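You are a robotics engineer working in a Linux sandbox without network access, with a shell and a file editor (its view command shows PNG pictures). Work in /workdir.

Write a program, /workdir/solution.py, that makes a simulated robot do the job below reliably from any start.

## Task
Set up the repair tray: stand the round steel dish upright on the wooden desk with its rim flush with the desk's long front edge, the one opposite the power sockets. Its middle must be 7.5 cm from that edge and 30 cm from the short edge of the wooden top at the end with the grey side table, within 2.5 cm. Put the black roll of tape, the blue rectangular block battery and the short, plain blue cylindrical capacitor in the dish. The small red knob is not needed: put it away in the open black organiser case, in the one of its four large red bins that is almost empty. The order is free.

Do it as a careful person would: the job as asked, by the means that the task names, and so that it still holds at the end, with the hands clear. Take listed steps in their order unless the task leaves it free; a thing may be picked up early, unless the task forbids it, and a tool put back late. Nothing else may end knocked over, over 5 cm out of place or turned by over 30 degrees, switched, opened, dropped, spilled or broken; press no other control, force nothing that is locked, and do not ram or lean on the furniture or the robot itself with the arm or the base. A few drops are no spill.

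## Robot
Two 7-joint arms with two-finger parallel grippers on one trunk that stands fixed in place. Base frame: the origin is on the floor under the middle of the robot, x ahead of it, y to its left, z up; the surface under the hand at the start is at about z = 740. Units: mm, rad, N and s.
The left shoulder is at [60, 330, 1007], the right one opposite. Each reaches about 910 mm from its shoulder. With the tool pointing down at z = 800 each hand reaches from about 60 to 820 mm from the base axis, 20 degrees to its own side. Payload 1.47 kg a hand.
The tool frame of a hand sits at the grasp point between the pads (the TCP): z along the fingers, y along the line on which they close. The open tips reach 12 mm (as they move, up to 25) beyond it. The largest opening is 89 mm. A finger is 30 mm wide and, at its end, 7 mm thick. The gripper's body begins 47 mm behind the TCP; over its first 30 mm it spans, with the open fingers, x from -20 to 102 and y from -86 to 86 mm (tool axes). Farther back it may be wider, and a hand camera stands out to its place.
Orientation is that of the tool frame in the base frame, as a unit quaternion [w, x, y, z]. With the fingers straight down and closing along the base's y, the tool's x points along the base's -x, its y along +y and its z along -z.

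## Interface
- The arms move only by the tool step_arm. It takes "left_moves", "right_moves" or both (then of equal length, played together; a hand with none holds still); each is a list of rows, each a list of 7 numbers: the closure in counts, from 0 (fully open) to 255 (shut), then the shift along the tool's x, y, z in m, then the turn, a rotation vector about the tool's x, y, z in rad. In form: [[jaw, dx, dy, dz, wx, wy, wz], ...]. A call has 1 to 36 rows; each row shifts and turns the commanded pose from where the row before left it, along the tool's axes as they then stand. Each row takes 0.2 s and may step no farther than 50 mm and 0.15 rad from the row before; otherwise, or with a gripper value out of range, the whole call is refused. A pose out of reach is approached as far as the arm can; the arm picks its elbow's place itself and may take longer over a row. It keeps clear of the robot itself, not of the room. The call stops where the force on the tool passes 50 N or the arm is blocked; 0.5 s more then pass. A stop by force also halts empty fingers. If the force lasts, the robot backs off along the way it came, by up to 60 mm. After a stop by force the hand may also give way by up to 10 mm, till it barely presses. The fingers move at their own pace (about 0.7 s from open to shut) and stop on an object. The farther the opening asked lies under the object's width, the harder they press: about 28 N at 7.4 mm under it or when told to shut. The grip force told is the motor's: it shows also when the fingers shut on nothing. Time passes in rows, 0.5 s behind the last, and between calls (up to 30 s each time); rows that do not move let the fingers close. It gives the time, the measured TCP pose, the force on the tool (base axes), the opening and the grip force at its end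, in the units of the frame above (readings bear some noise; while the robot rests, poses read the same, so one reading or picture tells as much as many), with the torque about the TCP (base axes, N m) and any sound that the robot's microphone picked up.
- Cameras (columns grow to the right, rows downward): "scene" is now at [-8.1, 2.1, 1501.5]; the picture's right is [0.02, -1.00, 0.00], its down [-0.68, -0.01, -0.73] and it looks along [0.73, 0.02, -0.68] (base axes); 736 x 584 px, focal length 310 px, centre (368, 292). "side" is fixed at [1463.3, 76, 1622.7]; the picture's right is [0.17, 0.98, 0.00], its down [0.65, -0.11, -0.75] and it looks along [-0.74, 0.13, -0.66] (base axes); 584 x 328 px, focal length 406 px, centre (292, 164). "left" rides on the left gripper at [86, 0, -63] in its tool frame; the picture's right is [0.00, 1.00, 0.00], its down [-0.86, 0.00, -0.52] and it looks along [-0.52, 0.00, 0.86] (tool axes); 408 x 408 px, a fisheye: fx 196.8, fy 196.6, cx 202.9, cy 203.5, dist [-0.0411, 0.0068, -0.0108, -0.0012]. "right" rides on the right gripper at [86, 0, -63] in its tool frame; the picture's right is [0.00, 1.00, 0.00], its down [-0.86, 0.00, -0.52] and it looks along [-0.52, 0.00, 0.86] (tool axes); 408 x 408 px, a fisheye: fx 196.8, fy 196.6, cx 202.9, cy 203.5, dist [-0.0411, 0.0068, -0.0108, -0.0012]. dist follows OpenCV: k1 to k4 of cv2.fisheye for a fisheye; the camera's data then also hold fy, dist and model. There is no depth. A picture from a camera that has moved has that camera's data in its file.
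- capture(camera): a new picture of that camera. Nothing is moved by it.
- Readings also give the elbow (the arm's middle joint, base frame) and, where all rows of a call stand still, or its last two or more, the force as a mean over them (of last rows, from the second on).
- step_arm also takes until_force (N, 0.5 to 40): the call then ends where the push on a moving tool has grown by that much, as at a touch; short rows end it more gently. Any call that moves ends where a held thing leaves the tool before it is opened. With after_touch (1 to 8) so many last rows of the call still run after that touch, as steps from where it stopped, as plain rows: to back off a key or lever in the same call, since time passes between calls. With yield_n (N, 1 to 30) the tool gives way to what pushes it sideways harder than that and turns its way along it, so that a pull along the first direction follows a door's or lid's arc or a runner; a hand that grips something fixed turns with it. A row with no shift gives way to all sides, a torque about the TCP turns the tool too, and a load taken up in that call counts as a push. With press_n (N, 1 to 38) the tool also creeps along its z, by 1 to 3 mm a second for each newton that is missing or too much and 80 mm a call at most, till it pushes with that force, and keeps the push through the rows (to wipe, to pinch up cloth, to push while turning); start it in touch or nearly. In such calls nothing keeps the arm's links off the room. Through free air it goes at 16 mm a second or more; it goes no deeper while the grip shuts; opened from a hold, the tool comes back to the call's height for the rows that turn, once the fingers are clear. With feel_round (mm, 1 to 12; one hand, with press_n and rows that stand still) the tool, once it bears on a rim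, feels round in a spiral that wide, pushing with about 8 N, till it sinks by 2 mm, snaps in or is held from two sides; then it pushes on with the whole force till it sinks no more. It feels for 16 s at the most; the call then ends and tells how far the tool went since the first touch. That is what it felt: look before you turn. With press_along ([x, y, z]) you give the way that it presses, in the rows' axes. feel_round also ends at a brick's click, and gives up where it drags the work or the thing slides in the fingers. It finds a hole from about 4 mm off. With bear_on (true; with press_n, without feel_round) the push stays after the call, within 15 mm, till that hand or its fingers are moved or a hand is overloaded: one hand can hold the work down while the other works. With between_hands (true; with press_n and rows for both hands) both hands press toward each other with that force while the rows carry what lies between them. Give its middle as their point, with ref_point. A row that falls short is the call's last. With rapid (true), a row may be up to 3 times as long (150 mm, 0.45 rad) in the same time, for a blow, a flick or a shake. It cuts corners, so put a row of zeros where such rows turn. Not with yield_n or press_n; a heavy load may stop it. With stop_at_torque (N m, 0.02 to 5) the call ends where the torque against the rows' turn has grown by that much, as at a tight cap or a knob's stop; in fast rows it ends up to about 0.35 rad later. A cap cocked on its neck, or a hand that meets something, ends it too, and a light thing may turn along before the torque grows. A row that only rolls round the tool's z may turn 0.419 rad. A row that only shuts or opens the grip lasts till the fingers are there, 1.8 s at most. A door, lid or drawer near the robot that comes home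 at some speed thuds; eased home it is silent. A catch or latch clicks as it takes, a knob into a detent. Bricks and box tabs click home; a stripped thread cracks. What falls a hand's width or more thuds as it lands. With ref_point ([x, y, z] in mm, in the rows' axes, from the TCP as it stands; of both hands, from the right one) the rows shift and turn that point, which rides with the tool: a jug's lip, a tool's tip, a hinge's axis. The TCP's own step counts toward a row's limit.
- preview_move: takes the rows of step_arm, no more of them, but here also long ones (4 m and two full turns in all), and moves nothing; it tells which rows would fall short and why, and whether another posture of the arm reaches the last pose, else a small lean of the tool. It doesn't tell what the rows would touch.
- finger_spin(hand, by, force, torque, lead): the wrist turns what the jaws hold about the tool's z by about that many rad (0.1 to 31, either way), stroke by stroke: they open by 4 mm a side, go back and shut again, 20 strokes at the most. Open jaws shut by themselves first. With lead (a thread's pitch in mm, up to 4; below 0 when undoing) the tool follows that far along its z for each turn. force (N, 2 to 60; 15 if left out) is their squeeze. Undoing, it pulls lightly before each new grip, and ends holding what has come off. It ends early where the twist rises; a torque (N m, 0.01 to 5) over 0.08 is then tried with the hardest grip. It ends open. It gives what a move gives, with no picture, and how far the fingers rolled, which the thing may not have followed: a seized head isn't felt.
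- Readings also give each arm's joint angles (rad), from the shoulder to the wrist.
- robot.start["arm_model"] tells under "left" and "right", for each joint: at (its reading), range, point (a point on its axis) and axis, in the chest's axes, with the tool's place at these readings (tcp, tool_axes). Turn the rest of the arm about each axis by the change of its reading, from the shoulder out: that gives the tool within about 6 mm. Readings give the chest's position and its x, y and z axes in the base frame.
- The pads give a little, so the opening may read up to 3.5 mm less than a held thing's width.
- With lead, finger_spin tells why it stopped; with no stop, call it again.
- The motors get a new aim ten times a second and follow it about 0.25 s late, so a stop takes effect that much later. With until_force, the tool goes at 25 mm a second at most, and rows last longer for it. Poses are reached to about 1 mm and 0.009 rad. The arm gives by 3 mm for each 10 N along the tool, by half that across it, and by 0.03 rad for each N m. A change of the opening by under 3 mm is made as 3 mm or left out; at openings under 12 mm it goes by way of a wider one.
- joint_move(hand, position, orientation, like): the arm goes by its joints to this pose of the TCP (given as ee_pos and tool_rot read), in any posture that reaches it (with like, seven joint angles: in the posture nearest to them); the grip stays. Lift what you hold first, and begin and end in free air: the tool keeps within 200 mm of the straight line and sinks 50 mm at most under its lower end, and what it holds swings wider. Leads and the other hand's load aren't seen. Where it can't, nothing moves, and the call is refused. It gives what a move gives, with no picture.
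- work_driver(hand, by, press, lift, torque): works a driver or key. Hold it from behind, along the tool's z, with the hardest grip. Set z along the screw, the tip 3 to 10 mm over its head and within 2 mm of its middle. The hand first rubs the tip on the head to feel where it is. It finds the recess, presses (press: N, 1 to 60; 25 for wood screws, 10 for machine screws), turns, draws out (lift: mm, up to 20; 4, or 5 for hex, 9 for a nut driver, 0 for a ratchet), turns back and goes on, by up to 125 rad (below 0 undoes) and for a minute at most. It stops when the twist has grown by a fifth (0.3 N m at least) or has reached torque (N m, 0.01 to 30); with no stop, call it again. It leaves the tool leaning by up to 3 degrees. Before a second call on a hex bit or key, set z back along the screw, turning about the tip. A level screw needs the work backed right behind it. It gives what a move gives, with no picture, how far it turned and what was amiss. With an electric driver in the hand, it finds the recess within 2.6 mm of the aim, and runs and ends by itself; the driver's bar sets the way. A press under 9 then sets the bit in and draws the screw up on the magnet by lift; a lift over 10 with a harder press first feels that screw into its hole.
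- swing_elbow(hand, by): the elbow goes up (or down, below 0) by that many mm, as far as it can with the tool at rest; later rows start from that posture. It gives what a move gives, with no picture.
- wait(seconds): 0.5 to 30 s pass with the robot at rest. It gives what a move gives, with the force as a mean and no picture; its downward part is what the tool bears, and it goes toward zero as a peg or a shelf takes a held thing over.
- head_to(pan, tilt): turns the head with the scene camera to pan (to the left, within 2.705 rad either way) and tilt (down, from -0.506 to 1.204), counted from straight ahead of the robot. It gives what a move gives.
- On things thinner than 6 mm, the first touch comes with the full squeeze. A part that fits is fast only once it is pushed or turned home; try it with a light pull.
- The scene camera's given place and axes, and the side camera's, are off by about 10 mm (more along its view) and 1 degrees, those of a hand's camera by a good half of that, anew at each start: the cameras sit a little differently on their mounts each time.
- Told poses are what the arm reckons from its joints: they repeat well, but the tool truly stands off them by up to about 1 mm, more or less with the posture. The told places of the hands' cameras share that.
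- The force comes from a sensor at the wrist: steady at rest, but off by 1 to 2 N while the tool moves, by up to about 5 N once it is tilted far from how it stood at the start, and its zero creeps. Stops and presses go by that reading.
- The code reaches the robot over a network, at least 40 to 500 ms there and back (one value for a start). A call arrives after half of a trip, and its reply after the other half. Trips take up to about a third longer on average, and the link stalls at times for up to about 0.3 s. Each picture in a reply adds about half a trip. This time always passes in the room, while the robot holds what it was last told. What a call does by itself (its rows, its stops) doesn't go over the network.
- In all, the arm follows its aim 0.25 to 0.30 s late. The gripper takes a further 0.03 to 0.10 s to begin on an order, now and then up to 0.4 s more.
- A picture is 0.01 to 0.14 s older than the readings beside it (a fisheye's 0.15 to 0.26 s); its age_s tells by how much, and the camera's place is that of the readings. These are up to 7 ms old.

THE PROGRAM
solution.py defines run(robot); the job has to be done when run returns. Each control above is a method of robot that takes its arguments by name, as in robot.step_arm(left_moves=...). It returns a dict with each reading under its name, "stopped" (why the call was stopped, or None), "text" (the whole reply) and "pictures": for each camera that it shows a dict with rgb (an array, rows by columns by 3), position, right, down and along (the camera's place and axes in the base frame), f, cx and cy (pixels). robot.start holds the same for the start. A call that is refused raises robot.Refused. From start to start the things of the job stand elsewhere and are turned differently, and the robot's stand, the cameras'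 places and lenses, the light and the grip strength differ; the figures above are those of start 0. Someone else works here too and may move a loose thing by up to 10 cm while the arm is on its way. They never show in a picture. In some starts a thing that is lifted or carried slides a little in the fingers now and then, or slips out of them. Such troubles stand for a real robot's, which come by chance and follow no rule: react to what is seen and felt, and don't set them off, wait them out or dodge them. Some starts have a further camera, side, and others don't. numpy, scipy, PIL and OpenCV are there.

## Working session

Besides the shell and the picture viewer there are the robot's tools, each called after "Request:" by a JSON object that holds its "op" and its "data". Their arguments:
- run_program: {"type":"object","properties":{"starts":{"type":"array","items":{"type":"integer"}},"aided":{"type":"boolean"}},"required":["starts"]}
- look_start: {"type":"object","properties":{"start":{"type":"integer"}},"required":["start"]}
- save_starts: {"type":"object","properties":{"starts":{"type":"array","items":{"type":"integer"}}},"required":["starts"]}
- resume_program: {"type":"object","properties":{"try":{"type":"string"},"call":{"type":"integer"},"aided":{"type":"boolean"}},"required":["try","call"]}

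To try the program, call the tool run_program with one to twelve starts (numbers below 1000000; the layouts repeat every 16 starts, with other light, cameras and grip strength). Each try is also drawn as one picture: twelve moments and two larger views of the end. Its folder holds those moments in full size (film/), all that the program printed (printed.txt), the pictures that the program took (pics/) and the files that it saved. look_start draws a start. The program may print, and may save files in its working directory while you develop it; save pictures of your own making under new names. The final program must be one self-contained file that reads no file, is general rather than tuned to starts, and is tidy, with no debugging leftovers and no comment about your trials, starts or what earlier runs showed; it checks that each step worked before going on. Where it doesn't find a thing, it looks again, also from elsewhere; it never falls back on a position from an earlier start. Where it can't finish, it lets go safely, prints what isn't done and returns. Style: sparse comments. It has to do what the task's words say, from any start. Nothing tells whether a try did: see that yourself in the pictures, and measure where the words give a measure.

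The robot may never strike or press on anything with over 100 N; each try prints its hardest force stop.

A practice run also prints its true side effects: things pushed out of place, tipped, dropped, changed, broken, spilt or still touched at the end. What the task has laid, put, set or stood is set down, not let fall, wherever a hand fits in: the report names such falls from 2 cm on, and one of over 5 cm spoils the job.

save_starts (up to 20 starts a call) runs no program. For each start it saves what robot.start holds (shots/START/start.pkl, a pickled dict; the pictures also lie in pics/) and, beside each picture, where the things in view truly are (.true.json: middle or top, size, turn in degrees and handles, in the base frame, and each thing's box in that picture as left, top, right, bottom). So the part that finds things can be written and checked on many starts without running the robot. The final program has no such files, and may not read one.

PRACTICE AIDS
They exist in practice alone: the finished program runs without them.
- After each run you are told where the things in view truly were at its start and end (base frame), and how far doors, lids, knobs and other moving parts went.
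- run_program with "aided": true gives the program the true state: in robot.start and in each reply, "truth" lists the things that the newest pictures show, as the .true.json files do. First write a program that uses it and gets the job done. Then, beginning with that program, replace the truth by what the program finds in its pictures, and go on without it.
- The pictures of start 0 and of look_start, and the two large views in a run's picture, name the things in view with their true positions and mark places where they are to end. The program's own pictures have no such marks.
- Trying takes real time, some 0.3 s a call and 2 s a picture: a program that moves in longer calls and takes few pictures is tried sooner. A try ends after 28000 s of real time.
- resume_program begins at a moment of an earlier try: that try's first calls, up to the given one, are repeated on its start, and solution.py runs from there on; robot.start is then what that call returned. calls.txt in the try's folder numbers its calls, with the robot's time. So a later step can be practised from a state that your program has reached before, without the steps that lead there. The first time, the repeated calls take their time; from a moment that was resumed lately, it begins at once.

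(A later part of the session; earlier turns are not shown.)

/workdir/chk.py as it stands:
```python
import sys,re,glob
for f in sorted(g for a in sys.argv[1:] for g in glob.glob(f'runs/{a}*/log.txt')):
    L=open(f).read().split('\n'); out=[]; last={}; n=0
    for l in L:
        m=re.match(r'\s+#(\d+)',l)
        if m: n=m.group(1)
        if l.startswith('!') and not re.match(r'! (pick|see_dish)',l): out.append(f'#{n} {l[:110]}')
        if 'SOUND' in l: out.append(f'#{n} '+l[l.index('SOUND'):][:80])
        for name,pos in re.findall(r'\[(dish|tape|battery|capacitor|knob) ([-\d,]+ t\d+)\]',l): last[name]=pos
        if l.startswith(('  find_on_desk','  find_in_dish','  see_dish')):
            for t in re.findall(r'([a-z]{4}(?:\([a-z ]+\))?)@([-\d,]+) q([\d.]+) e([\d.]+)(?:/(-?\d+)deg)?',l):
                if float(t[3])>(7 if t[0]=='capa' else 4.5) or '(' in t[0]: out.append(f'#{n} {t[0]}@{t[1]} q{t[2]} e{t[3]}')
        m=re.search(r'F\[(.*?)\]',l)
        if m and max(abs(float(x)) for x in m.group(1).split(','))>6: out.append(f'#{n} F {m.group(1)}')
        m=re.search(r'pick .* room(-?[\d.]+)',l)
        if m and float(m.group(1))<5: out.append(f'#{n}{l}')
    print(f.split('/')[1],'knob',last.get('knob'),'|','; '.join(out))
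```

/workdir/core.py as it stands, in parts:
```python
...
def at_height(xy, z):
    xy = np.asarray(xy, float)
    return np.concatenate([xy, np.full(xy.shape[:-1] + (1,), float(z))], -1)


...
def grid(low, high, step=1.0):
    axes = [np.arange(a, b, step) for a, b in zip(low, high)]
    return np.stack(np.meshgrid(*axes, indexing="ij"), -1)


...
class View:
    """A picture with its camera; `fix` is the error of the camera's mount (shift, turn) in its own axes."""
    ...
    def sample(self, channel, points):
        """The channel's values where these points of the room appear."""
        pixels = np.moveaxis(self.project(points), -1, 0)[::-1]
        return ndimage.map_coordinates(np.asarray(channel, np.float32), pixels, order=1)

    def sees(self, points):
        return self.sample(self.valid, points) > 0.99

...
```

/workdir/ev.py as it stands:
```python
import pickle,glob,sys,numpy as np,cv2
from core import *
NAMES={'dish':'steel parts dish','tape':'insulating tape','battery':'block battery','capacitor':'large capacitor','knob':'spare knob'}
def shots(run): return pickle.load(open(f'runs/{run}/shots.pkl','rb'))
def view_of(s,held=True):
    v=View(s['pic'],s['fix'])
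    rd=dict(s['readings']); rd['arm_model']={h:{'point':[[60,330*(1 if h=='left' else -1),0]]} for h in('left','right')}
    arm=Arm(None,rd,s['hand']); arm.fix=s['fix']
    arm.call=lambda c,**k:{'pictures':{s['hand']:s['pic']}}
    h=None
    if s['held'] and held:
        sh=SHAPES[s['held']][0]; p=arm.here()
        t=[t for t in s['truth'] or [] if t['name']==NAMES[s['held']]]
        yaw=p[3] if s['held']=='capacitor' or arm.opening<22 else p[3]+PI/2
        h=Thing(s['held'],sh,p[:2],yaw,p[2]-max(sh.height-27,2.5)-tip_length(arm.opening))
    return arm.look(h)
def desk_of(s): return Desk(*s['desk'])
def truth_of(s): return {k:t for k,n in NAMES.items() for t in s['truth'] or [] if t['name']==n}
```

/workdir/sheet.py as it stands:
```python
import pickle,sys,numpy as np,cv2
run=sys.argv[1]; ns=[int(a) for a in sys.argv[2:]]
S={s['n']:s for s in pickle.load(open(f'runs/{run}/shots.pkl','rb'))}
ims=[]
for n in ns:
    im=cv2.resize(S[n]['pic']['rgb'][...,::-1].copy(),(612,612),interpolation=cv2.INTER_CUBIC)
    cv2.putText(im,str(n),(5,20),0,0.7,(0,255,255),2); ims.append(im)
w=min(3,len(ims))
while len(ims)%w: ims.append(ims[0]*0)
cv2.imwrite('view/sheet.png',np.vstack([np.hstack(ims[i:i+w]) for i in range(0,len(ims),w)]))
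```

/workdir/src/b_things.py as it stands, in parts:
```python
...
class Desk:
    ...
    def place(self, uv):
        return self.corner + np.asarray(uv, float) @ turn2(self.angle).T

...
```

Request:
{"op": "run_program", "data": {"starts": [20,21,22,23,24,25,26,27,28,29,30,31], "aided": true}}

```text
start 20: the program ran to its end; ended at 226 s after 129 calls; force stops 0; side effects: none; picture: runs/011_start20/film.png
truly, at the start (base frame, mm): steel parts dish middle [460.0, 250.0, 761.0], turned -90.0 degrees; electronics desk top [550.0, 520.0, 740.0], turned -90.0 degrees; insulating tape middle [356.0, 49.0, 749.0], turned 178.0 degrees; parts dish top [460.0, 250.0, 754.0], turned -90.0 degrees; block battery middle [593.0, -79.0, 764.0], turned 36.0 degrees; large capacitor middle [473.0, 23.0, 748.0], turned 108.0 degrees; spare knob middle [418.0, -107.0, 748.0], turned -55.0 degrees; front corner bin top [690.0, -361.0, 744.0], turned -90.0 degrees; red probe middle [578.0, 235.0, 745.0], turned -90.0 degrees; black probe middle [620.0, 235.0, 745.0], turned -90.0 degrees; red test lead middle [590.0, 56.0, 746.0]; black test lead middle [652.0, 122.0, 746.0]; green rechargeable cell middle [596.0, 350.0, 748.0], turned -90.0 degrees; orange rechargeable cell middle [611.0, 350.0, 748.0], turned -90.0 degrees; blue rechargeable cell middle [626.0, 350.0, 748.0], turned -90.0 degrees; cell tray middle [620.0, 350.0, 744.0], turned -90.0 degrees
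truly, at the end (base frame, mm): steel parts dish middle [376.0, 152.0, 761.0], turned -90.0 degrees; electronics desk top [550.0, 520.0, 740.0], turned -90.0 degrees; insulating tape middle [393.0, 139.0, 763.0], turned 179.0 degrees; parts dish top [376.0, 152.0, 754.0], turned -90.0 degrees; block battery middle [384.0, 187.0, 778.0], turned 97.0 degrees; large capacitor middle [343.0, 168.0, 762.0], turned -29.0 degrees; spare knob middle [679.0, -361.0, 753.0], turned -86.0 degrees; front corner bin top [690.0, -361.0, 744.0], turned -90.0 degrees; soldering iron middle [606.0, 586.0, 780.0], turned -90.0 degrees; iron stand middle [605.0, 572.0, 763.0], turned -90.0 degrees; green rechargeable cell middle [596.0, 350.0, 748.0], turned -90.0 degrees; orange rechargeable cell middle [611.0, 350.0, 748.0], turned -90.0 degrees; tin of brass wool middle [690.0, 565.0, 755.0], turned -90.0 degrees; blue rechargeable cell middle [626.0, 350.0, 748.0], turned -90.0 degrees; cell tray middle [620.0, 350.0, 744.0], turned -90.0 degrees; blinker kit board middle [670.0, 415.0, 746.0], turned -90.0 degrees
truly, parts that move: meter dial turns from 0 (shut) to 270 (open) degrees: 0 at the start, 0 to 0 on the way, 0 at the end; front case latch turns from 0 (shut) to 178 (open) degrees: 178 at the start, 178 to 178 on the way, 178 at the end; switch plunger slides from 0 (shut) to 2 (open) mm: -0 at the start, -0 to -0 on the way, -0 at the end
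Done; the dish is 2 mm from its place.

start 21: the program ran to its end; ended at 248 s after 154 calls; force stops 0; side effects: none; picture: runs/011_start21/film.png
truly, at the start (base frame, mm): steel parts dish middle [460.0, 300.0, 761.0], turned -90.0 degrees; electronics desk top [550.0, 570.0, 740.0], turned -90.0 degrees; insulating tape middle [384.0, 90.0, 749.0], turned -61.0 degrees; parts dish top [460.0, 300.0, 754.0], turned -90.0 degrees; block battery middle [411.0, -8.0, 764.0], turned 19.0 degrees; large capacitor middle [538.0, 69.0, 748.0], turned -45.0 degrees; spare knob middle [517.0, 114.0, 748.0], turned -158.0 degrees; front corner bin top [690.0, -311.0, 744.0], turned -90.0 degrees; push switch bin middle [670.0, -177.0, 765.0], turned -90.0 degrees; front case latch middle [717.0, -143.0, 765.0], turned to 178.0 degrees (shut 0.0, open 178.0); brass potentiometer bin middle [710.0, -177.0, 765.0], turned -90.0 degrees; display bin middle [710.0, -231.0, 765.0], turned -90.0 degrees; red test lead middle [590.0, 106.0, 746.0]; new carbon filter middle [715.0, -32.0, 745.0], turned -90.0 degrees; display module middle [721.0, -231.0, 747.0], turned -90.0 degrees; stepper driver board middle [750.0, -170.0, 764.0], turned -89.0 degrees
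truly, at the end (base frame, mm): steel parts dish middle [375.0, 201.0, 761.0], turned -90.0 degrees; electronics desk top [550.0, 570.0, 740.0], turned -90.0 degrees; insulating tape middle [367.0, 221.0, 763.0], turned -61.0 degrees; parts dish top [375.0, 201.0, 754.0], turned -90.0 degrees; block battery middle [374.0, 163.0, 778.0], turned 17.0 degrees; large capacitor middle [415.0, 190.0, 762.0], turned -37.0 degrees; spare knob middle [677.0, -310.0, 753.0], turned 120.0 degrees; front corner bin top [690.0, -311.0, 744.0], turned -90.0 degrees; soldering iron middle [606.0, 636.0, 780.0], turned -90.0 degrees; iron stand middle [605.0, 622.0, 763.0], turned -90.0 degrees; green rechargeable cell middle [596.0, 400.0, 748.0], turned -90.0 degrees; orange rechargeable cell middle [611.0, 400.0, 748.0], turned -90.0 degrees; blue rechargeable cell middle [626.0, 400.0, 748.0], turned -90.0 degrees; cell tray middle [620.0, 400.0, 744.0], turned -90.0 degrees; purple rechargeable cell middle [641.0, 400.0, 748.0], turned -90.0 degrees; blinker kit board middle [670.0, 465.0, 746.0], turned -90.0 degrees
truly, parts that move: front case latch turns from 0 (shut) to 178 (open) degrees: 178 at the start, 178 to 178 on the way, 178 at the end; meter dial turns from 0 (shut) to 270 (open) degrees: 0 at the start, 0 to 0 on the way, 0 at the end; switch plunger slides from 0 (shut) to 2 (open) mm: -0 at the start, -0 to -0 on the way, -0 at the end
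Trouble: there is no room to grip the capacitor
Trouble: there is no room to grip the capacitor
Trouble: there is no room to grip the capacitor
Done; the dish is 1 mm from its place.

start 22: the program ran to its end; ended at 212 s after 124 calls; force stops 0; side effects: none; picture: runs/011_start22/film.png
truly, at the start (base frame, mm): steel parts dish middle [510.0, 350.0, 761.0], turned -90.0 degrees; electronics desk top [600.0, 620.0, 740.0], turned -90.0 degrees; insulating tape middle [396.0, 112.0, 749.0], turned -106.0 degrees; parts dish top [510.0, 350.0, 754.0], turned -90.0 degrees; block battery middle [431.0, 40.0, 764.0], turned 136.0 degrees; large capacitor middle [519.0, 93.0, 748.0], turned 157.0 degrees; spare knob middle [360.0, 11.0, 748.0], turned -137.0 degrees; front corner bin top [740.0, -261.0, 744.0], turned -90.0 degrees; green rechargeable cell middle [646.0, 450.0, 748.0], turned -90.0 degrees; orange rechargeable cell middle [661.0, 450.0, 748.0], turned -90.0 degrees; red probe middle [628.0, 335.0, 745.0], turned -90.0 degrees; blue rechargeable cell middle [676.0, 450.0, 748.0], turned -90.0 degrees; cell tray middle [670.0, 450.0, 744.0], turned -90.0 degrees; purple rechargeable cell middle [691.0, 450.0, 748.0], turned -90.0 degrees; black probe middle [670.0, 335.0, 745.0], turned -90.0 degrees; blinker kit board middle [720.0, 515.0, 746.0], turned -90.0 degrees
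truly, at the end (base frame, mm): steel parts dish middle [424.0, 251.0, 761.0], turned -89.0 degrees; electronics desk top [600.0, 620.0, 740.0], turned -90.0 degrees; insulating tape middle [409.0, 267.0, 763.0], turned -107.0 degrees; parts dish top [424.0, 251.0, 754.0], turned -89.0 degrees; block battery middle [423.0, 214.0, 778.0], turned 102.0 degrees; large capacitor middle [460.0, 245.0, 762.0], turned 154.0 degrees; spare knob middle [732.0, -261.0, 753.0], turned -170.0 degrees; front corner bin top [740.0, -261.0, 744.0], turned -90.0 degrees; green rechargeable cell middle [646.0, 450.0, 748.0], turned -90.0 degrees; soldering iron middle [656.0, 686.0, 780.0], turned -90.0 degrees; orange rechargeable cell middle [661.0, 450.0, 748.0], turned -90.0 degrees; iron stand middle [655.0, 672.0, 763.0], turned -90.0 degrees; cell tray middle [670.0, 450.0, 744.0], turned -90.0 degrees; blue rechargeable cell middle [676.0, 450.0, 748.0], turned -90.0 degrees; purple rechargeable cell middle [691.0, 450.0, 748.0], turned -90.0 degrees; red probe middle [628.0, 335.0, 745.0], turned -90.0 degrees
truly, parts that move: meter dial turns from 0 (shut) to 270 (open) degrees: 0 at the start, 0 to 0 on the way, 0 at the end; switch plunger slides from 0 (shut) to 2 (open) mm: -0 at the start, -0 to -0 on the way, -0 at the end
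Done; the dish is 1 mm from its place.

start 23: the program ran to its end; ended at 229 s after 130 calls; force stops 0; side effects: none; picture: runs/011_start23/film.png
truly, at the start (base frame, mm): steel parts dish middle [510.0, 350.0, 761.0], turned -90.0 degrees; electronics desk top [600.0, 620.0, 740.0], turned -90.0 degrees; insulating tape middle [409.0, 187.0, 749.0], turned 147.0 degrees; parts dish top [510.0, 350.0, 754.0], turned -90.0 degrees; block battery middle [427.0, 28.0, 764.0], turned -134.0 degrees; large capacitor middle [557.0, 139.0, 748.0], turned -19.0 degrees; spare knob middle [471.0, 98.0, 748.0], turned -157.0 degrees; red probe middle [628.0, 335.0, 745.0], turned -90.0 degrees; green rechargeable cell middle [646.0, 450.0, 748.0], turned -90.0 degrees; orange rechargeable cell middle [661.0, 450.0, 748.0], turned -90.0 degrees; blue rechargeable cell middle [676.0, 450.0, 748.0], turned -90.0 degrees; black probe middle [670.0, 335.0, 745.0], turned -90.0 degrees; cell tray middle [670.0, 450.0, 744.0], turned -90.0 degrees; purple rechargeable cell middle [691.0, 450.0, 748.0], turned -90.0 degrees; blinker kit board middle [720.0, 515.0, 746.0], turned -90.0 degrees; black test lead middle [702.0, 222.0, 746.0]
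truly, at the end (base frame, mm): steel parts dish middle [428.0, 250.0, 761.0], turned -88.0 degrees; electronics desk top [600.0, 620.0, 740.0], turned -90.0 degrees; insulating tape middle [412.0, 260.0, 763.0], turned 143.0 degrees; parts dish top [428.0, 250.0, 754.0], turned -88.0 degrees; block battery middle [428.0, 211.0, 778.0], turned -78.0 degrees; large capacitor middle [466.0, 239.0, 762.0], turned -28.0 degrees; spare knob middle [731.0, -260.0, 753.0], turned 158.0 degrees; green rechargeable cell middle [646.0, 450.0, 748.0], turned -90.0 degrees; soldering iron middle [656.0, 686.0, 780.0], turned -90.0 degrees; orange rechargeable cell middle [661.0, 450.0, 748.0], turned -90.0 degrees; iron stand middle [655.0, 672.0, 763.0], turned -90.0 degrees; cell tray middle [670.0, 450.0, 744.0], turned -90.0 degrees; blue rechargeable cell middle [676.0, 450.0, 748.0], turned -90.0 degrees; purple rechargeable cell middle [691.0, 450.0, 748.0], turned -90.0 degrees; red probe middle [628.0, 335.0, 745.0], turned -90.0 degrees; blinker kit board middle [720.0, 515.0, 746.0], turned -90.0 degrees
truly, parts that move: meter dial turns from 0 (shut) to 270 (open) degrees: 0 at the start, 0 to 0 on the way, 0 at the end; front case latch turns from 0 (shut) to 178 (open) degrees: 178 at the start, 178 to 178 on the way, 178 at the end; switch plunger slides from 0 (shut) to 2 (open) mm: -0 at the start, -0 to -0 on the way, -0 at the end
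Done; the dish is 5 mm from its place.

start 24: the program ran to its end; ended at 867 s after 572 calls; force stops 0; side effects: none; picture: runs/011_start24/film.png
truly, at the start (base frame, mm): steel parts dish middle [510.0, 250.0, 761.0], turned -90.0 degrees; electronics desk top [600.0, 520.0, 740.0], turned -90.0 degrees; insulating tape middle [400.0, -13.0, 749.0], turned -32.0 degrees; parts dish top [510.0, 250.0, 754.0], turned -90.0 degrees; block battery middle [562.0, 18.0, 764.0], turned -77.0 degrees; large capacitor middle [576.0, 142.0, 748.0], turned 178.0 degrees; spare knob middle [475.0, 46.0, 748.0], turned -123.0 degrees; front corner bin top [740.0, -361.0, 744.0], turned -90.0 degrees; push switch bin middle [720.0, -227.0, 765.0], turned -90.0 degrees; red test lead middle [640.0, 56.0, 746.0]; front case latch middle [767.0, -193.0, 765.0], turned to 178.0 degrees (shut 0.0, open 178.0); brass potentiometer bin middle [760.0, -227.0, 765.0], turned -90.0 degrees; red probe middle [628.0, 235.0, 745.0], turned -90.0 degrees; display bin middle [760.0, -281.0, 765.0], turned -90.0 degrees; new carbon filter middle [765.0, -82.0, 745.0], turned -90.0 degrees
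truly, at the end (base frame, mm): steel parts dish middle [429.0, 178.0, 761.0], turned -85.0 degrees; electronics desk top [600.0, 520.0, 740.0], turned -90.0 degrees; insulating tape middle [400.0, -13.0, 749.0], turned -32.0 degrees; parts dish top [429.0, 178.0, 754.0], turned -85.0 degrees; block battery middle [426.0, 205.0, 778.0], turned -78.0 degrees; large capacitor middle [483.0, 174.0, 762.0], turned -80.0 degrees; spare knob middle [475.0, 46.0, 748.0], turned -123.0 degrees; front corner bin top [740.0, -361.0, 744.0], turned -90.0 degrees; soldering iron middle [656.0, 586.0, 780.0], turned -90.0 degrees; iron stand middle [655.0, 572.0, 763.0], turned -90.0 degrees; green rechargeable cell middle [646.0, 350.0, 748.0], turned -90.0 degrees; orange rechargeable cell middle [661.0, 350.0, 748.0], turned -90.0 degrees
truly, parts that move: front case latch turns from 0 (shut) to 178 (open) degrees: 178 at the start, 178 to 178 on the way, 178 at the end; meter dial turns from 0 (shut) to 270 (open) degrees: 0 at the start, 0 to 0 on the way, 0 at the end; switch plunger slides from 0 (shut) to 2 (open) mm: -0 at the start, -0 to -0 on the way, -0 at the end; kitchen scale tare button slides from 0 (shut) to 2 (open) mm: -0 at the start, -0 to -0 on the way, -0 at the end
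Trouble: the knob is not where it was
Trouble: the knob is not where it was
Trouble: there is no room to grip the tape
Trouble: there is no room to grip the tape
Not done: knob, tape, capacitor

start 25: the program ran to its end; ended at 236 s after 124 calls; force stops 0; side effects: none; picture: runs/011_start25/film.png
truly, at the start (base frame, mm): steel parts dish middle [410.0, 300.0, 761.0], turned -90.0 degrees; electronics desk top [500.0, 570.0, 740.0], turned -90.0 degrees; insulating tape middle [308.0, 113.0, 749.0], turned -3.0 degrees; parts dish top [410.0, 300.0, 754.0], turned -90.0 degrees; block battery middle [330.0, -29.0, 764.0], turned -84.0 degrees; large capacitor middle [397.0, 58.0, 748.0], turned -158.0 degrees; spare knob middle [570.0, -87.0, 748.0], turned -60.0 degrees; front corner bin top [640.0, -311.0, 744.0], turned -90.0 degrees; push switch bin middle [620.0, -177.0, 765.0], turned -90.0 degrees; front case latch middle [667.0, -143.0, 765.0], turned to 178.0 degrees (shut 0.0, open 178.0); brass potentiometer bin middle [660.0, -177.0, 765.0], turned -90.0 degrees; new carbon filter middle [665.0, -32.0, 745.0], turned -90.0 degrees; red test lead middle [540.0, 106.0, 746.0]; display bin middle [660.0, -231.0, 765.0], turned -90.0 degrees; stepper driver board middle [700.0, -170.0, 764.0], turned -89.0 degrees; red probe middle [528.0, 285.0, 745.0], turned -90.0 degrees
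truly, at the end (base frame, mm): steel parts dish middle [325.0, 203.0, 761.0], turned -90.0 degrees; electronics desk top [500.0, 570.0, 740.0], turned -90.0 degrees; insulating tape middle [341.0, 189.0, 763.0], turned 1.0 degrees; parts dish top [325.0, 203.0, 754.0], turned -90.0 degrees; block battery middle [331.0, 241.0, 778.0], turned -78.0 degrees; large capacitor middle [291.0, 222.0, 762.0], turned 141.0 degrees; spare knob middle [630.0, -309.0, 753.0], turned -84.0 degrees; front corner bin top [640.0, -311.0, 744.0], turned -90.0 degrees; soldering iron middle [556.0, 636.0, 780.0], turned -90.0 degrees; iron stand middle [555.0, 622.0, 763.0], turned -90.0 degrees; green rechargeable cell middle [546.0, 400.0, 748.0], turned -90.0 degrees; orange rechargeable cell middle [561.0, 400.0, 748.0], turned -90.0 degrees; blue rechargeable cell middle [576.0, 400.0, 748.0], turned -90.0 degrees; cell tray middle [570.0, 400.0, 744.0], turned -90.0 degrees; blinker kit board middle [620.0, 465.0, 746.0], turned -90.0 degrees; purple rechargeable cell middle [591.0, 400.0, 748.0], turned -90.0 degrees
truly, parts that move: front case latch turns from 0 (shut) to 178 (open) degrees: 178 at the start, 178 to 178 on the way, 178 at the end; meter dial turns from 0 (shut) to 270 (open) degrees: 0 at the start, 0 to 0 on the way, 0 at the end; switch plunger slides from 0 (shut) to 2 (open) mm: -0 at the start, -0 to -0 on the way, -0 at the end
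Done; the dish is 2 mm from its place.

start 26: the program ran to its end; ended at 243 s after 130 calls; force stops 0; side effects: none; picture: runs/011_start26/film.png
truly, at the start (base frame, mm): steel parts dish middle [460.0, 250.0, 761.0], turned -90.0 degrees; electronics desk top [550.0, 520.0, 740.0], turned -90.0 degrees; insulating tape middle [451.0, 99.0, 749.0], turned -121.0 degrees; parts dish top [460.0, 250.0, 754.0], turned -90.0 degrees; block battery middle [339.0, -22.0, 764.0], turned -72.0 degrees; large capacitor middle [529.0, -34.0, 748.0], turned -145.0 degrees; spare knob middle [391.0, -28.0, 748.0], turned 67.0 degrees; front corner bin top [690.0, -361.0, 744.0], turned -90.0 degrees; push switch bin middle [670.0, -227.0, 765.0], turned -90.0 degrees; red test lead middle [590.0, 56.0, 746.0]; front case latch middle [717.0, -193.0, 765.0], turned to 178.0 degrees (shut 0.0, open 178.0); brass potentiometer bin middle [710.0, -227.0, 765.0], turned -90.0 degrees; new carbon filter middle [715.0, -82.0, 745.0], turned -90.0 degrees; display bin middle [710.0, -281.0, 765.0], turned -90.0 degrees; red probe middle [578.0, 235.0, 745.0], turned -90.0 degrees; stepper driver board middle [750.0, -220.0, 764.0], turned -89.0 degrees
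truly, at the end (base frame, mm): steel parts dish middle [376.0, 151.0, 761.0], turned -89.0 degrees; electronics desk top [550.0, 520.0, 740.0], turned -90.0 degrees; insulating tape middle [391.0, 136.0, 763.0], turned -121.0 degrees; parts dish top [376.0, 151.0, 754.0], turned -89.0 degrees; block battery middle [392.0, 186.0, 778.0], turned -84.0 degrees; large capacitor middle [343.0, 171.0, 762.0], turned 136.0 degrees; spare knob middle [681.0, -361.0, 753.0], turned 46.0 degrees; front corner bin top [690.0, -361.0, 744.0], turned -90.0 degrees; soldering iron middle [606.0, 586.0, 780.0], turned -90.0 degrees; iron stand middle [605.0, 572.0, 763.0], turned -90.0 degrees; green rechargeable cell middle [596.0, 350.0, 748.0], turned -90.0 degrees; orange rechargeable cell middle [611.0, 350.0, 748.0], turned -90.0 degrees; tin of brass wool middle [690.0, 565.0, 755.0], turned -90.0 degrees; blue rechargeable cell middle [626.0, 350.0, 748.0], turned -90.0 degrees; cell tray middle [620.0, 350.0, 744.0], turned -90.0 degrees; blinker kit board middle [670.0, 415.0, 746.0], turned -90.0 degrees
truly, parts that move: front case latch turns from 0 (shut) to 178 (open) degrees: 178 at the start, 178 to 178 on the way, 178 at the end; meter dial turns from 0 (shut) to 270 (open) degrees: 0 at the start, 0 to 0 on the way, 0 at the end; switch plunger slides from 0 (shut) to 2 (open) mm: -0 at the start, -0 to -0 on the way, -0 at the end
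Done; the dish is 1 mm from its place.

start 27: the program ran to its end; ended at 280 s after 135 calls; force stops 0; side effects: none; picture: runs/011_start27/film.png
truly, at the start (base frame, mm): steel parts dish middle [460.0, 350.0, 761.0], turned -90.0 degrees; electronics desk top [550.0, 620.0, 740.0], turned -90.0 degrees; insulating tape middle [419.0, 162.0, 749.0], turned -51.0 degrees; parts dish top [460.0, 350.0, 754.0], turned -90.0 degrees; block battery middle [458.0, 34.0, 764.0], turned 171.0 degrees; large capacitor middle [329.0, 128.0, 748.0], turned -132.0 degrees; spare knob middle [448.0, 71.0, 748.0], turned -54.0 degrees; front corner bin top [690.0, -261.0, 744.0], turned -90.0 degrees; push switch bin middle [670.0, -127.0, 765.0], turned -90.0 degrees; red test lead middle [590.0, 156.0, 746.0]; front case latch middle [717.0, -93.0, 765.0], turned to 178.0 degrees (shut 0.0, open 178.0); brass potentiometer bin middle [710.0, -127.0, 765.0], turned -90.0 degrees; new carbon filter middle [715.0, 18.0, 745.0], turned -90.0 degrees; display bin middle [710.0, -181.0, 765.0], turned -90.0 degrees; driver board bin middle [750.0, -127.0, 765.0], turned -90.0 degrees; display module middle [721.0, -181.0, 747.0], turned -90.0 degrees
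truly, at the end (base frame, mm): steel parts dish middle [373.0, 250.0, 761.0], turned -90.0 degrees; electronics desk top [550.0, 620.0, 740.0], turned -90.0 degrees; insulating tape middle [368.0, 270.0, 763.0], turned -32.0 degrees; parts dish top [373.0, 250.0, 754.0], turned -90.0 degrees; block battery middle [408.0, 242.0, 778.0], turned 151.0 degrees; large capacitor middle [388.0, 215.0, 762.0], turned -80.0 degrees; spare knob middle [681.0, -260.0, 753.0], turned 152.0 degrees; green rechargeable cell middle [596.0, 450.0, 748.0], turned -90.0 degrees; soldering iron middle [606.0, 686.0, 780.0], turned -90.0 degrees; orange rechargeable cell middle [611.0, 450.0, 748.0], turned -90.0 degrees; iron stand middle [605.0, 672.0, 763.0], turned -90.0 degrees; blue rechargeable cell middle [626.0, 450.0, 748.0], turned -90.0 degrees; cell tray middle [620.0, 450.0, 744.0], turned -90.0 degrees; purple rechargeable cell middle [641.0, 450.0, 748.0], turned -90.0 degrees; blinker kit board middle [670.0, 515.0, 746.0], turned -90.0 degrees; red probe middle [578.0, 335.0, 745.0], turned -90.0 degrees
truly, parts that move: front case latch turns from 0 (shut) to 178 (open) degrees: 178 at the start, 178 to 178 on the way, 178 at the end; meter dial turns from 0 (shut) to 270 (open) degrees: 0 at the start, 0 to 0 on the way, 0 at the end; switch plunger slides from 0 (shut) to 2 (open) mm: -0 at the start, -0 to -0 on the way, -0 at the end
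Trouble: left arm: stopped in row 7 (left hand): the held thing left the tool; the commanded pose is now the measured one
Done; the dish is 1 mm from its place.

start 28: the program ran to its end; ended at 266 s after 127 calls; force stops 0; side effects: none; picture: runs/011_start28/film.png
truly, at the start (base frame, mm): steel parts dish middle [410.0, 250.0, 761.0], turned -90.0 degrees; electronics desk top [500.0, 520.0, 740.0], turned -90.0 degrees; insulating tape middle [344.0, 70.0, 749.0], turned -6.0 degrees; parts dish top [410.0, 250.0, 754.0], turned -90.0 degrees; block battery middle [294.0, -84.0, 764.0], turned 105.0 degrees; large capacitor middle [285.0, -18.0, 748.0], turned -43.0 degrees; spare knob middle [543.0, -39.0, 748.0], turned 137.0 degrees; front corner bin top [640.0, -361.0, 744.0], turned -90.0 degrees; green rechargeable cell middle [546.0, 350.0, 748.0], turned -90.0 degrees; orange rechargeable cell middle [561.0, 350.0, 748.0], turned -90.0 degrees; red probe middle [528.0, 235.0, 745.0], turned -90.0 degrees; blue rechargeable cell middle [576.0, 350.0, 748.0], turned -90.0 degrees; cell tray middle [570.0, 350.0, 744.0], turned -90.0 degrees; purple rechargeable cell middle [591.0, 350.0, 748.0], turned -90.0 degrees; black probe middle [570.0, 235.0, 745.0], turned -90.0 degrees; blinker kit board middle [620.0, 415.0, 746.0], turned -90.0 degrees
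truly, at the end (base frame, mm): steel parts dish middle [326.0, 151.0, 761.0], turned -89.0 degrees; electronics desk top [500.0, 520.0, 740.0], turned -90.0 degrees; insulating tape middle [343.0, 136.0, 763.0], turned -7.0 degrees; parts dish top [326.0, 151.0, 754.0], turned -89.0 degrees; block battery middle [288.0, 139.0, 778.0], turned 171.0 degrees; large capacitor middle [313.0, 187.0, 762.0], turned -60.0 degrees; spare knob middle [632.0, -361.0, 753.0], turned 49.0 degrees; front corner bin top [640.0, -361.0, 744.0], turned -90.0 degrees; soldering iron middle [556.0, 586.0, 780.0], turned -90.0 degrees; iron stand middle [555.0, 572.0, 763.0], turned -90.0 degrees; green rechargeable cell middle [546.0, 350.0, 748.0], turned -90.0 degrees; tin of brass wool middle [640.0, 565.0, 755.0], turned -90.0 degrees; orange rechargeable cell middle [561.0, 350.0, 748.0], turned -90.0 degrees; blue rechargeable cell middle [576.0, 350.0, 748.0], turned -90.0 degrees; blinker kit board middle [620.0, 415.0, 746.0], turned -90.0 degrees; cell tray middle [570.0, 350.0, 744.0], turned -90.0 degrees
truly, parts that move: meter dial turns from 0 (shut) to 270 (open) degrees: 0 at the start, 0 to 0 on the way, 0 at the end; switch plunger slides from 0 (shut) to 2 (open) mm: -0 at the start, -0 to -0 on the way, -0 at the end
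Done; the dish is 1 mm from its place.

start 29: the program ran to its end; ended at 222 s after 127 calls; force stops 0; side effects: none; picture: runs/011_start29/film.png
truly, at the start (base frame, mm): steel parts dish middle [410.0, 250.0, 761.0], turned -90.0 degrees; electronics desk top [500.0, 520.0, 740.0], turned -90.0 degrees; insulating tape middle [359.0, 64.0, 749.0], turned 25.0 degrees; parts dish top [410.0, 250.0, 754.0], turned -90.0 degrees; block battery middle [357.0, -131.0, 764.0], turned -107.0 degrees; large capacitor middle [479.0, 87.0, 748.0], turned -60.0 degrees; spare knob middle [294.0, -14.0, 748.0], turned -73.0 degrees; front corner bin top [640.0, -361.0, 744.0], turned -90.0 degrees; push switch bin middle [620.0, -227.0, 765.0], turned -90.0 degrees; front case latch middle [667.0, -193.0, 765.0], turned to 178.0 degrees (shut 0.0, open 178.0); brass potentiometer bin middle [660.0, -227.0, 765.0], turned -90.0 degrees; red test lead middle [540.0, 56.0, 746.0]; new carbon filter middle [665.0, -82.0, 745.0], turned -90.0 degrees; display bin middle [660.0, -281.0, 765.0], turned -90.0 degrees; driver chip middle [694.0, -215.0, 767.0], turned -89.0 degrees; stepper driver board middle [700.0, -220.0, 764.0], turned -89.0 degrees
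truly, at the end (base frame, mm): steel parts dish middle [326.0, 152.0, 761.0], turned -89.0 degrees; electronics desk top [500.0, 520.0, 740.0], turned -90.0 degrees; insulating tape middle [343.0, 139.0, 763.0], turned 23.0 degrees; parts dish top [326.0, 152.0, 754.0], turned -89.0 degrees; block battery middle [291.0, 142.0, 778.0], turned -9.0 degrees; large capacitor middle [316.0, 192.0, 762.0], turned -60.0 degrees; spare knob middle [629.0, -359.0, 753.0], turned -122.0 degrees; front corner bin top [640.0, -361.0, 744.0], turned -90.0 degrees; soldering iron middle [556.0, 586.0, 780.0], turned -90.0 degrees; iron stand middle [555.0, 572.0, 763.0], turned -90.0 degrees; green rechargeable cell middle [546.0, 350.0, 748.0], turned -90.0 degrees; tin of brass wool middle [640.0, 565.0, 755.0], turned -90.0 degrees; orange rechargeable cell middle [561.0, 350.0, 748.0], turned -90.0 degrees; blue rechargeable cell middle [576.0, 350.0, 748.0], turned -90.0 degrees; blinker kit board middle [620.0, 415.0, 746.0], turned -90.0 degrees; cell tray middle [570.0, 350.0, 744.0], turned -90.0 degrees
truly, parts that move: front case latch turns from 0 (shut) to 178 (open) degrees: 178 at the start, 178 to 178 on the way, 178 at the end; meter dial turns from 0 (shut) to 270 (open) degrees: 0 at the start, 0 to 0 on the way, 0 at the end; switch plunger slides from 0 (shut) to 2 (open) mm: -0 at the start, -0 to -0 on the way, -0 at the end
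Done; the dish is 2 mm from its place.

start 30: the program ran to its end; ended at 210 s after 123 calls; force stops 0; side effects: none; picture: runs/011_start30/film.png
truly, at the start (base frame, mm): steel parts dish middle [410.0, 300.0, 761.0], turned -90.0 degrees; electronics desk top [500.0, 570.0, 740.0], turned -90.0 degrees; insulating tape middle [288.0, 136.0, 749.0], turned 15.0 degrees; parts dish top [410.0, 300.0, 754.0], turned -90.0 degrees; block battery middle [443.0, 43.0, 764.0], turned 131.0 degrees; large capacitor middle [319.0, 66.0, 748.0], turned -8.0 degrees; spare knob middle [417.0, 100.0, 748.0], turned -24.0 degrees; front corner bin top [640.0, -311.0, 744.0], turned -90.0 degrees; red probe middle [528.0, 285.0, 745.0], turned -90.0 degrees; green rechargeable cell middle [546.0, 400.0, 748.0], turned -90.0 degrees; orange rechargeable cell middle [561.0, 400.0, 748.0], turned -90.0 degrees; blue rechargeable cell middle [576.0, 400.0, 748.0], turned -90.0 degrees; black probe middle [570.0, 285.0, 745.0], turned -90.0 degrees; cell tray middle [570.0, 400.0, 744.0], turned -90.0 degrees; purple rechargeable cell middle [591.0, 400.0, 748.0], turned -90.0 degrees; blinker kit board middle [620.0, 465.0, 746.0], turned -90.0 degrees
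truly, at the end (base frame, mm): steel parts dish middle [327.0, 203.0, 761.0], turned -89.0 degrees; electronics desk top [500.0, 570.0, 740.0], turned -90.0 degrees; insulating tape middle [345.0, 189.0, 763.0], turned 18.0 degrees; parts dish top [327.0, 203.0, 754.0], turned -89.0 degrees; block battery middle [334.0, 242.0, 778.0], turned 102.0 degrees; large capacitor middle [291.0, 211.0, 762.0], turned -13.0 degrees; spare knob middle [632.0, -310.0, 753.0], turned -107.0 degrees; front corner bin top [640.0, -311.0, 744.0], turned -90.0 degrees; soldering iron middle [556.0, 636.0, 780.0], turned -90.0 degrees; iron stand middle [555.0, 622.0, 763.0], turned -90.0 degrees; green rechargeable cell middle [546.0, 400.0, 748.0], turned -90.0 degrees; orange rechargeable cell middle [561.0, 400.0, 748.0], turned -90.0 degrees; blue rechargeable cell middle [576.0, 400.0, 748.0], turned -90.0 degrees; cell tray middle [570.0, 400.0, 744.0], turned -90.0 degrees; blinker kit board middle [620.0, 465.0, 746.0], turned -90.0 degrees; purple rechargeable cell middle [591.0, 400.0, 748.0], turned -90.0 degrees
truly, parts that move: meter dial turns from 0 (shut) to 270 (open) degrees: 0 at the start, 0 to 0 on the way, 0 at the end; front case latch turns from 0 (shut) to 178 (open) degrees: 178 at the start, 178 to 178 on the way, 178 at the end; switch plunger slides from 0 (shut) to 2 (open) mm: -0 at the start, -0 to -0 on the way, -0 at the end
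Done; the dish is 4 mm from its place.

start 31: the program ran to its end; ended at 240 s after 127 calls; force stops 0; side effects: none; picture: runs/011_start31/film.png
truly, at the start (base frame, mm): steel parts dish middle [460.0, 300.0, 761.0], turned -90.0 degrees; electronics desk top [550.0, 570.0, 740.0], turned -90.0 degrees; insulating tape middle [465.0, 97.0, 749.0], turned 101.0 degrees; parts dish top [460.0, 300.0, 754.0], turned -90.0 degrees; block battery middle [623.0, -7.0, 764.0], turned 172.0 degrees; large capacitor middle [458.0, 6.0, 748.0], turned 146.0 degrees; spare knob middle [385.0, -25.0, 748.0], turned 148.0 degrees; red probe middle [578.0, 285.0, 745.0], turned -90.0 degrees; red test lead middle [590.0, 106.0, 746.0]; black probe middle [620.0, 285.0, 745.0], turned -90.0 degrees; black test lead middle [652.0, 172.0, 746.0]; green rechargeable cell middle [596.0, 400.0, 748.0], turned -90.0 degrees; orange rechargeable cell middle [611.0, 400.0, 748.0], turned -90.0 degrees; blue rechargeable cell middle [626.0, 400.0, 748.0], turned -90.0 degrees; meter dial middle [710.0, 105.0, 778.0], turned to 0.0 degrees (shut 0.0, open 270.0); cell tray middle [620.0, 400.0, 744.0], turned -90.0 degrees
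truly, at the end (base frame, mm): steel parts dish middle [375.0, 201.0, 761.0], turned -89.0 degrees; electronics desk top [550.0, 570.0, 740.0], turned -90.0 degrees; insulating tape middle [355.0, 212.0, 763.0], turned 96.0 degrees; parts dish top [375.0, 201.0, 754.0], turned -89.0 degrees; block battery middle [409.0, 214.0, 778.0], turned -168.0 degrees; large capacitor middle [387.0, 156.0, 762.0], turned 138.0 degrees; spare knob middle [682.0, -311.0, 753.0], turned 133.0 degrees; soldering iron middle [606.0, 636.0, 780.0], turned -90.0 degrees; iron stand middle [605.0, 622.0, 763.0], turned -90.0 degrees; green rechargeable cell middle [596.0, 400.0, 748.0], turned -90.0 degrees; orange rechargeable cell middle [611.0, 400.0, 748.0], turned -90.0 degrees; blue rechargeable cell middle [626.0, 400.0, 748.0], turned -90.0 degrees; cell tray middle [620.0, 400.0, 744.0], turned -90.0 degrees; purple rechargeable cell middle [641.0, 400.0, 748.0], turned -90.0 degrees; blinker kit board middle [670.0, 465.0, 746.0], turned -90.0 degrees; tin of brass wool middle [690.0, 615.0, 755.0], turned -90.0 degrees
truly, parts that move: meter dial turns from 0 (shut) to 270 (open) degrees: 0 at the start, 0 to 0 on the way, 0 at the end; front case latch turns from 0 (shut) to 178 (open) degrees: 178 at the start, 178 to 178 on the way, 178 at the end; switch plunger slides from 0 (shut) to 2 (open) mm: -0 at the start, -0 to -0 on the way, -0 at the end
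Done; the dish is 1 mm from its place.
```

```bash
cd /workdir; python3 chk.py 011_start2[01235-9] 011_start3 | cut -c1-600; grep -v "s [lr] " runs/011_start24/log.txt | head -60 | cut -c1-210
```

```text
011_start20 knob 679,-360,753 t0 | #90 capa(standing)@455,-38,740 q0.78 e5.6; #93 batt(flat)@602,-91,740 q0.97 e14.8
011_start21 knob 677,-310,753 t0 | #107 ! put_in_dish there is no room to grip the capacitor; #114 batt@371,156,754 q0.71 e7.2; #117 ! put_in_dish there is no room to grip the capacitor; #124 batt@371,156,754 q0.74 e7.3; #127 ! put_in_dish there is no room to grip the capacitor; #134 batt@371,157,754 q0.75 e6.9; #140  pick left capacitor w16 o44 room-2.4
011_start22 knob 732,-261,753 t1 | 
011_start23 knob 732,-260,753 t1 | #37 batt(on edge)@421,17,740 q0.97 e12.4; #129 batt@428,205,754 q0.71 e5.8
011_start25 knob 630,-309,753 t1 | 
011_start26 knob 681,-361,753 t0 | 
011_start27 knob 681,-260,753 t0 | #55 ! put_in_dish left arm: stopped in row 7 (left hand): the held thing left the tool; the commanded pose is now 
011_start28 knob 632,-361,754 t0 | #126 batt@282,136,754 q0.90 e6.6
011_start29 knob 630,-359,754 t0 | 
011_start30 knob 632,-310,754 t1 | 
011_start31 knob 683,-311,753 t0 | 
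  find_desk (array([ 336.1, -159.6]), np.float64(-0.0), 740.0)
  #4 pic
  #7 pic
  #10 pic
  #13 pic
  calibrate (array([4.9, 7.8, 0.4]), array([-0.19,  0.1 , -0.01]))
  #19 pic
  #22 pic
  #25 pic
  #28 pic
  calibrate (array([3.2, 0.2, 1.9]), array([-0.22, -0.42, -0.46]))
  find_desk (array([ 349.3, -145.5]), np.float64(-0.0), np.float64(740.1))
> survey []
  #31 pic
  find_on_desk dish@510,248,740 q0.75 e1.6
  #34 pic
  find_on_desk tape@400,-13,740 q0.87 e0.3
  #37 pic
  find_on_desk dish@509,250,740 q0.85 e1.4 | capa@575,148,740 q0.72 e1.7/-1deg
  #40 pic
  find_on_desk batt@564,18,740 q0.78 e1.8/-23deg | capa@576,149,740 q0.54 e1.4/2deg
  #44 pic
  find_on_desk dish@509,251,740 q0.70 e1.7
  #47 pic
  find_on_desk dish@511,250,740 q0.96 e1.2
  #50 pic
  find_in_dish None
  #53 pic
  find_in_dish None
  #56 pic
  find_in_dish None
> move_dish []
  #59 pic
  see_dish ('-18,-49', 'dish@491,202,740 q0.96 e0.9')
  #62 pic
  see_dish ('-0,-1', 'dish@491,201,740 q0.95 e0.8')
> survey []
  #73 pic
  find_on_desk dish@428,155,740 q0.94 e1.7 | tape@400,-12,740 q0.89 e1.0 | batt@560,19,740 q0.93 e1.7/1deg | capa@575,149,740 q0.91 e1.9/2deg | knob@474,47,740 q0.92 e1.5
> stow_knob []
  #77 pic
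  find_bin (array([ 739.3, -358.5]), -0.0, 0.96)
  #80 pic
  find_on_desk capa@576,147,740 q0.86 e1.2/2deg
  #83 pic
  find_on_desk dish@426,154,740 q0.75 e0.9 | tape@400,-13,740 q0.71 e0.4
! pick the knob is not where it was
! stow_knob the knob is not where it was
> let_go []
> survey []
  #87 pic
  find_on_desk dish@428,156,740 q0.87 e2.4 | tape@400,-11,740 q0.71 e1.5
  #90 pic
  find_on_desk tape@399,-13,740 q0.88 e0.8
  #93 pic
  find_on_desk 
  #96 pic
  find_on_desk batt@563,17,740 q0.70 e1.2/-23deg
  #100 pic
  find_on_desk 
```

```bash
cd /workdir; python3 sheet.py 011_start24 31 34 73 80 83 87
```

```text
(no output)
```

View /workdir/view/sheet.png

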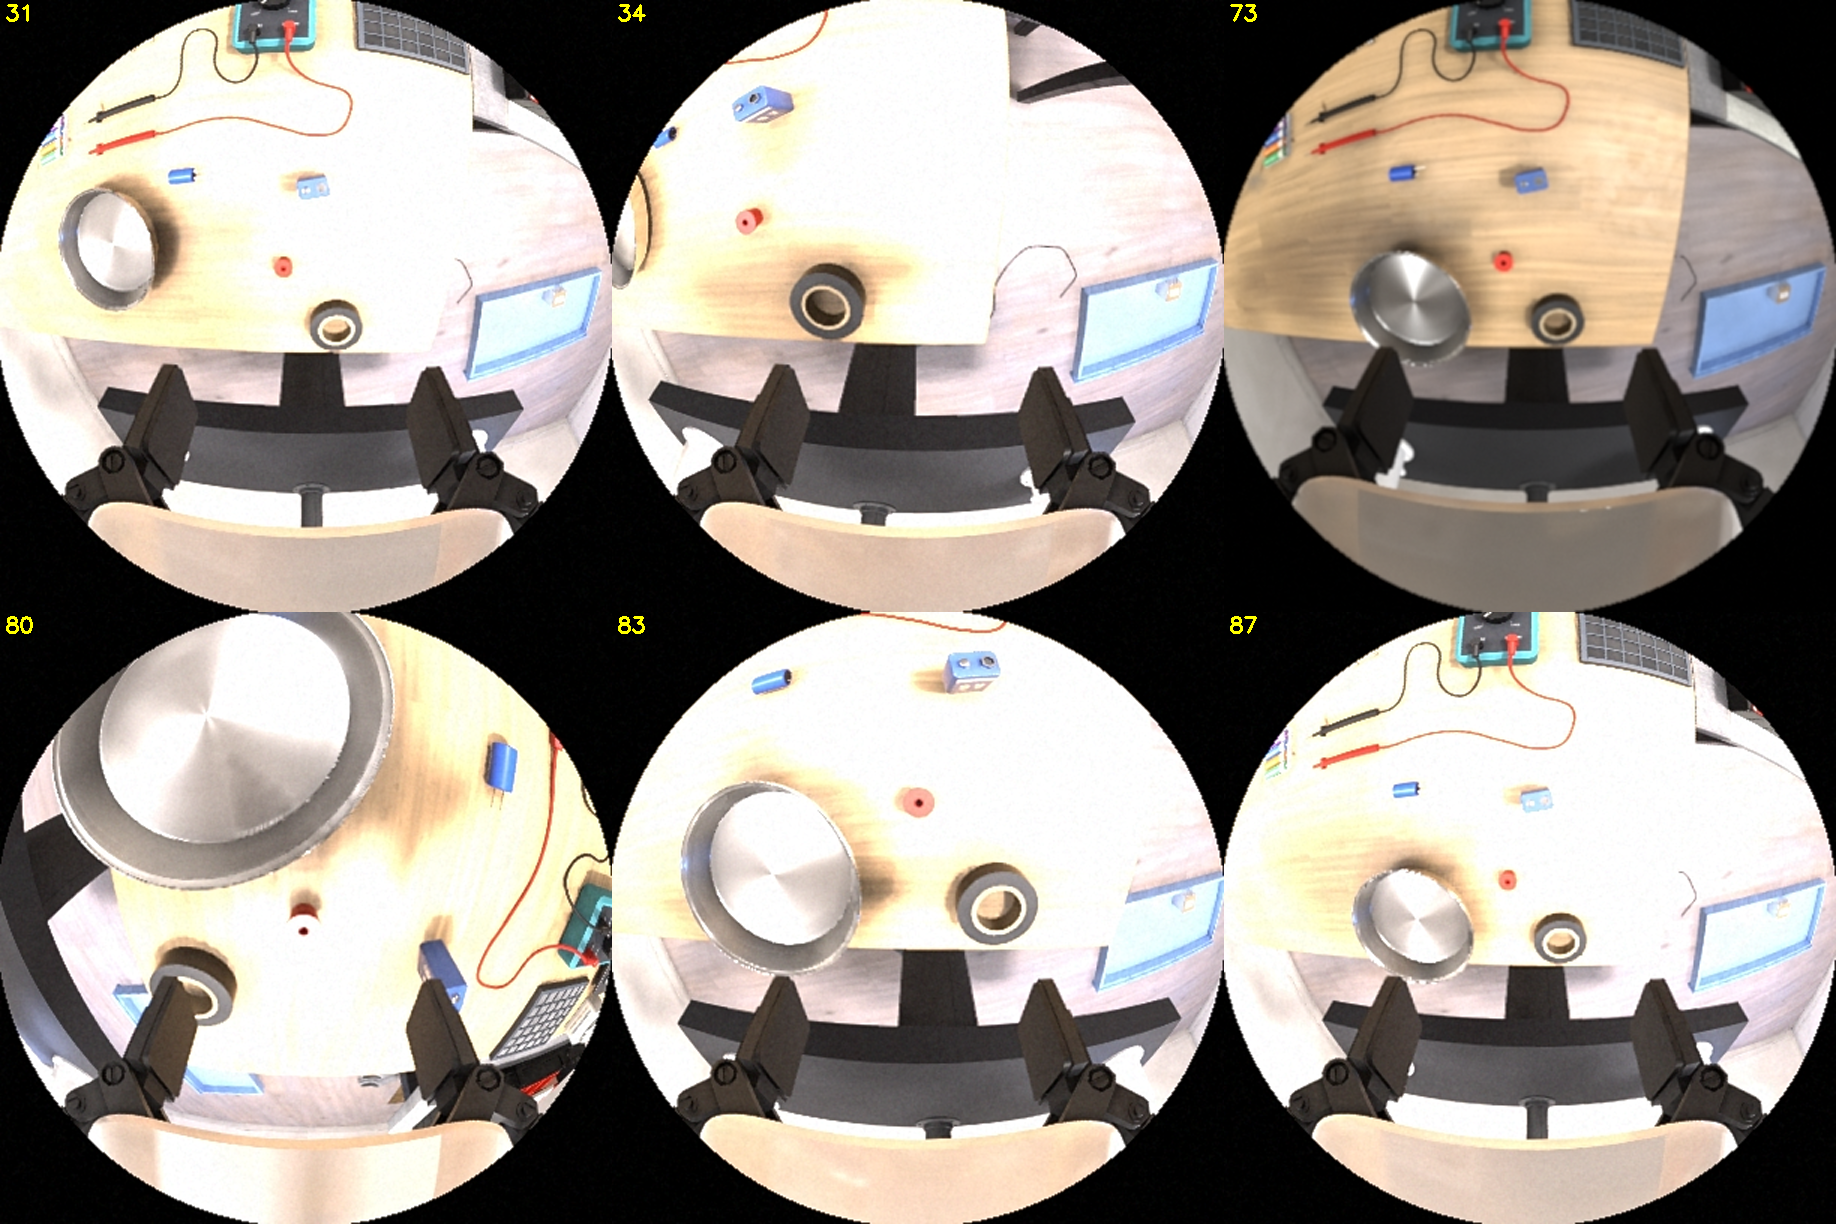

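```bash
cd /workdir; ls runs/011_start24/pics | head -8; ls shots | tr '\n' ' '; python3 - <<'E'
from ev import *
for f in sorted(glob.glob('runs/0[01][01789]*/shots.pkl')):
    run=f.split('/')[1]; S=shots(run); o=[]
    for h in('left','right'):
        r=[]
        for s in S:
            if s['hand']!=h or s['desk'] is None: continue
            v=View(s['pic'],s['fix']); d=desk_of(s)
            P=at_height(d.place(grid((20,20),(240,500),6)),d.z); ok=v.sees(P)
            if ok.sum()<800: continue
            px=np.stack([v.sample(v.rgb[...,c],P)[ok] for c in range(3)],-1)
            r.append([*np.median(px,0),(px[:,0]>250).mean()*100])
        r=np.array(r); o.append(f"{h[0]} {np.median(r,0).round().astype(int)} R{r[:,0].min():.0f}-{r[:,0].max():.0f}")
    print(run,*o)
E
```

```text
000_left.json
000_left.png
000_right.json
000_right.png
000_scene.json
000_scene.png
000_side.json
000_side.png
0 1 10 11 12 13 14 15 2 3 4 5 6 7 8 9 007_start0 l [186 164 119   1] R119-200 r [166 135  94   0] R155-195
007_start1 l [200 162 114   5] R141-230 r [162 136  98   0] R149-216
007_start2 l [196 161 115   1] R123-227 r [156 134  98   0] R136-183
008_start3 l [192 150 104   0] R172-218 r [164 124  83   0] R132-192
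008_start4 l [192 159 108   1] R151-223 r [166 139 100   0] R135-195
008_start5 l [151 130 102   0] R120-170 r [159 133 101   0] R145-196
008_start6 l [172 148 109   0] R147-188 r [178 148 108   0] R155-213
008_start7 l [181 144  94   0] R136-202 r [208 156 103  15] R183-209
008_start8 l [215 175 124   6] R157-252 r [182 147 107   0] R157-201
009_start10 l [158 129  91   0] R123-196 r [151 126  89   0] R143-162
009_start11 l [178 147 103   0] R139-202 r [150 120  84   0] R133-163
009_start12 l [181 154 121   0] R139-196 r [168 138 104   0] R137-186
009_start13 l [189 149 104   0] R104-218 r [208 178 130   5] R175-226
009_start14 l [184 155 114   0] R126-196 r [169 140 101   0] R154-191
009_start15 l [170 144 102   0] R135-198 r [182 149 102   0] R168-188
009_start9 l [183 160 119   0] R151-219 r [174 144 109   0] R170-182
010_start16 l [178 152 110   0] R136-199 r [161 128  92   0] R140-179
010_start17 l [182 145 107   1] R141-209 r [177 143 104   0] R166-198
010_start18 l [169 136  94   0] R144-188 r [150 117  82   0] R132-182
010_start19 l [153 139 103   0] R128-176 r [152 126  91   0] R147-164
011_start20 l [158 127  90   0] R113-178 r [165 132  93   0] R141-187
011_start21 l [163 137 101   0] R128-180 r [144 118  84   0] R128-156
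011_start22 l [202 170 124   0] R146-228 r [206 168 121   1] R192-217
011_start23 l [197 168 127   1] R150-228 r [182 147 110   0] R163-194
011_start24 l [205 172 133   5] R136-233 r [254 253 235  75] R243-254
011_start25 l [171 139 101   0] R134-188 r [155 129  96   0] R150-197
011_start26 l [170 139  98   0] R135-192 r [176 148 109   0] R166-212
011_start27 l [172 141 100   0] R126-191 r [155 125  90   0] R138-166
011_start28 l [168 129  90   1] R133-185 r [158 131  97   0] R148-166
011_start29 l [183 151 112   0] R141-216 r [165 141 106   0] R155-205
011_start30 l [154 126  92   0] R98-176 r [139 111  83   0] R128-141
011_start31 l [191 165 133   0] R140-222 r [195 164 130   2] R178-215
```

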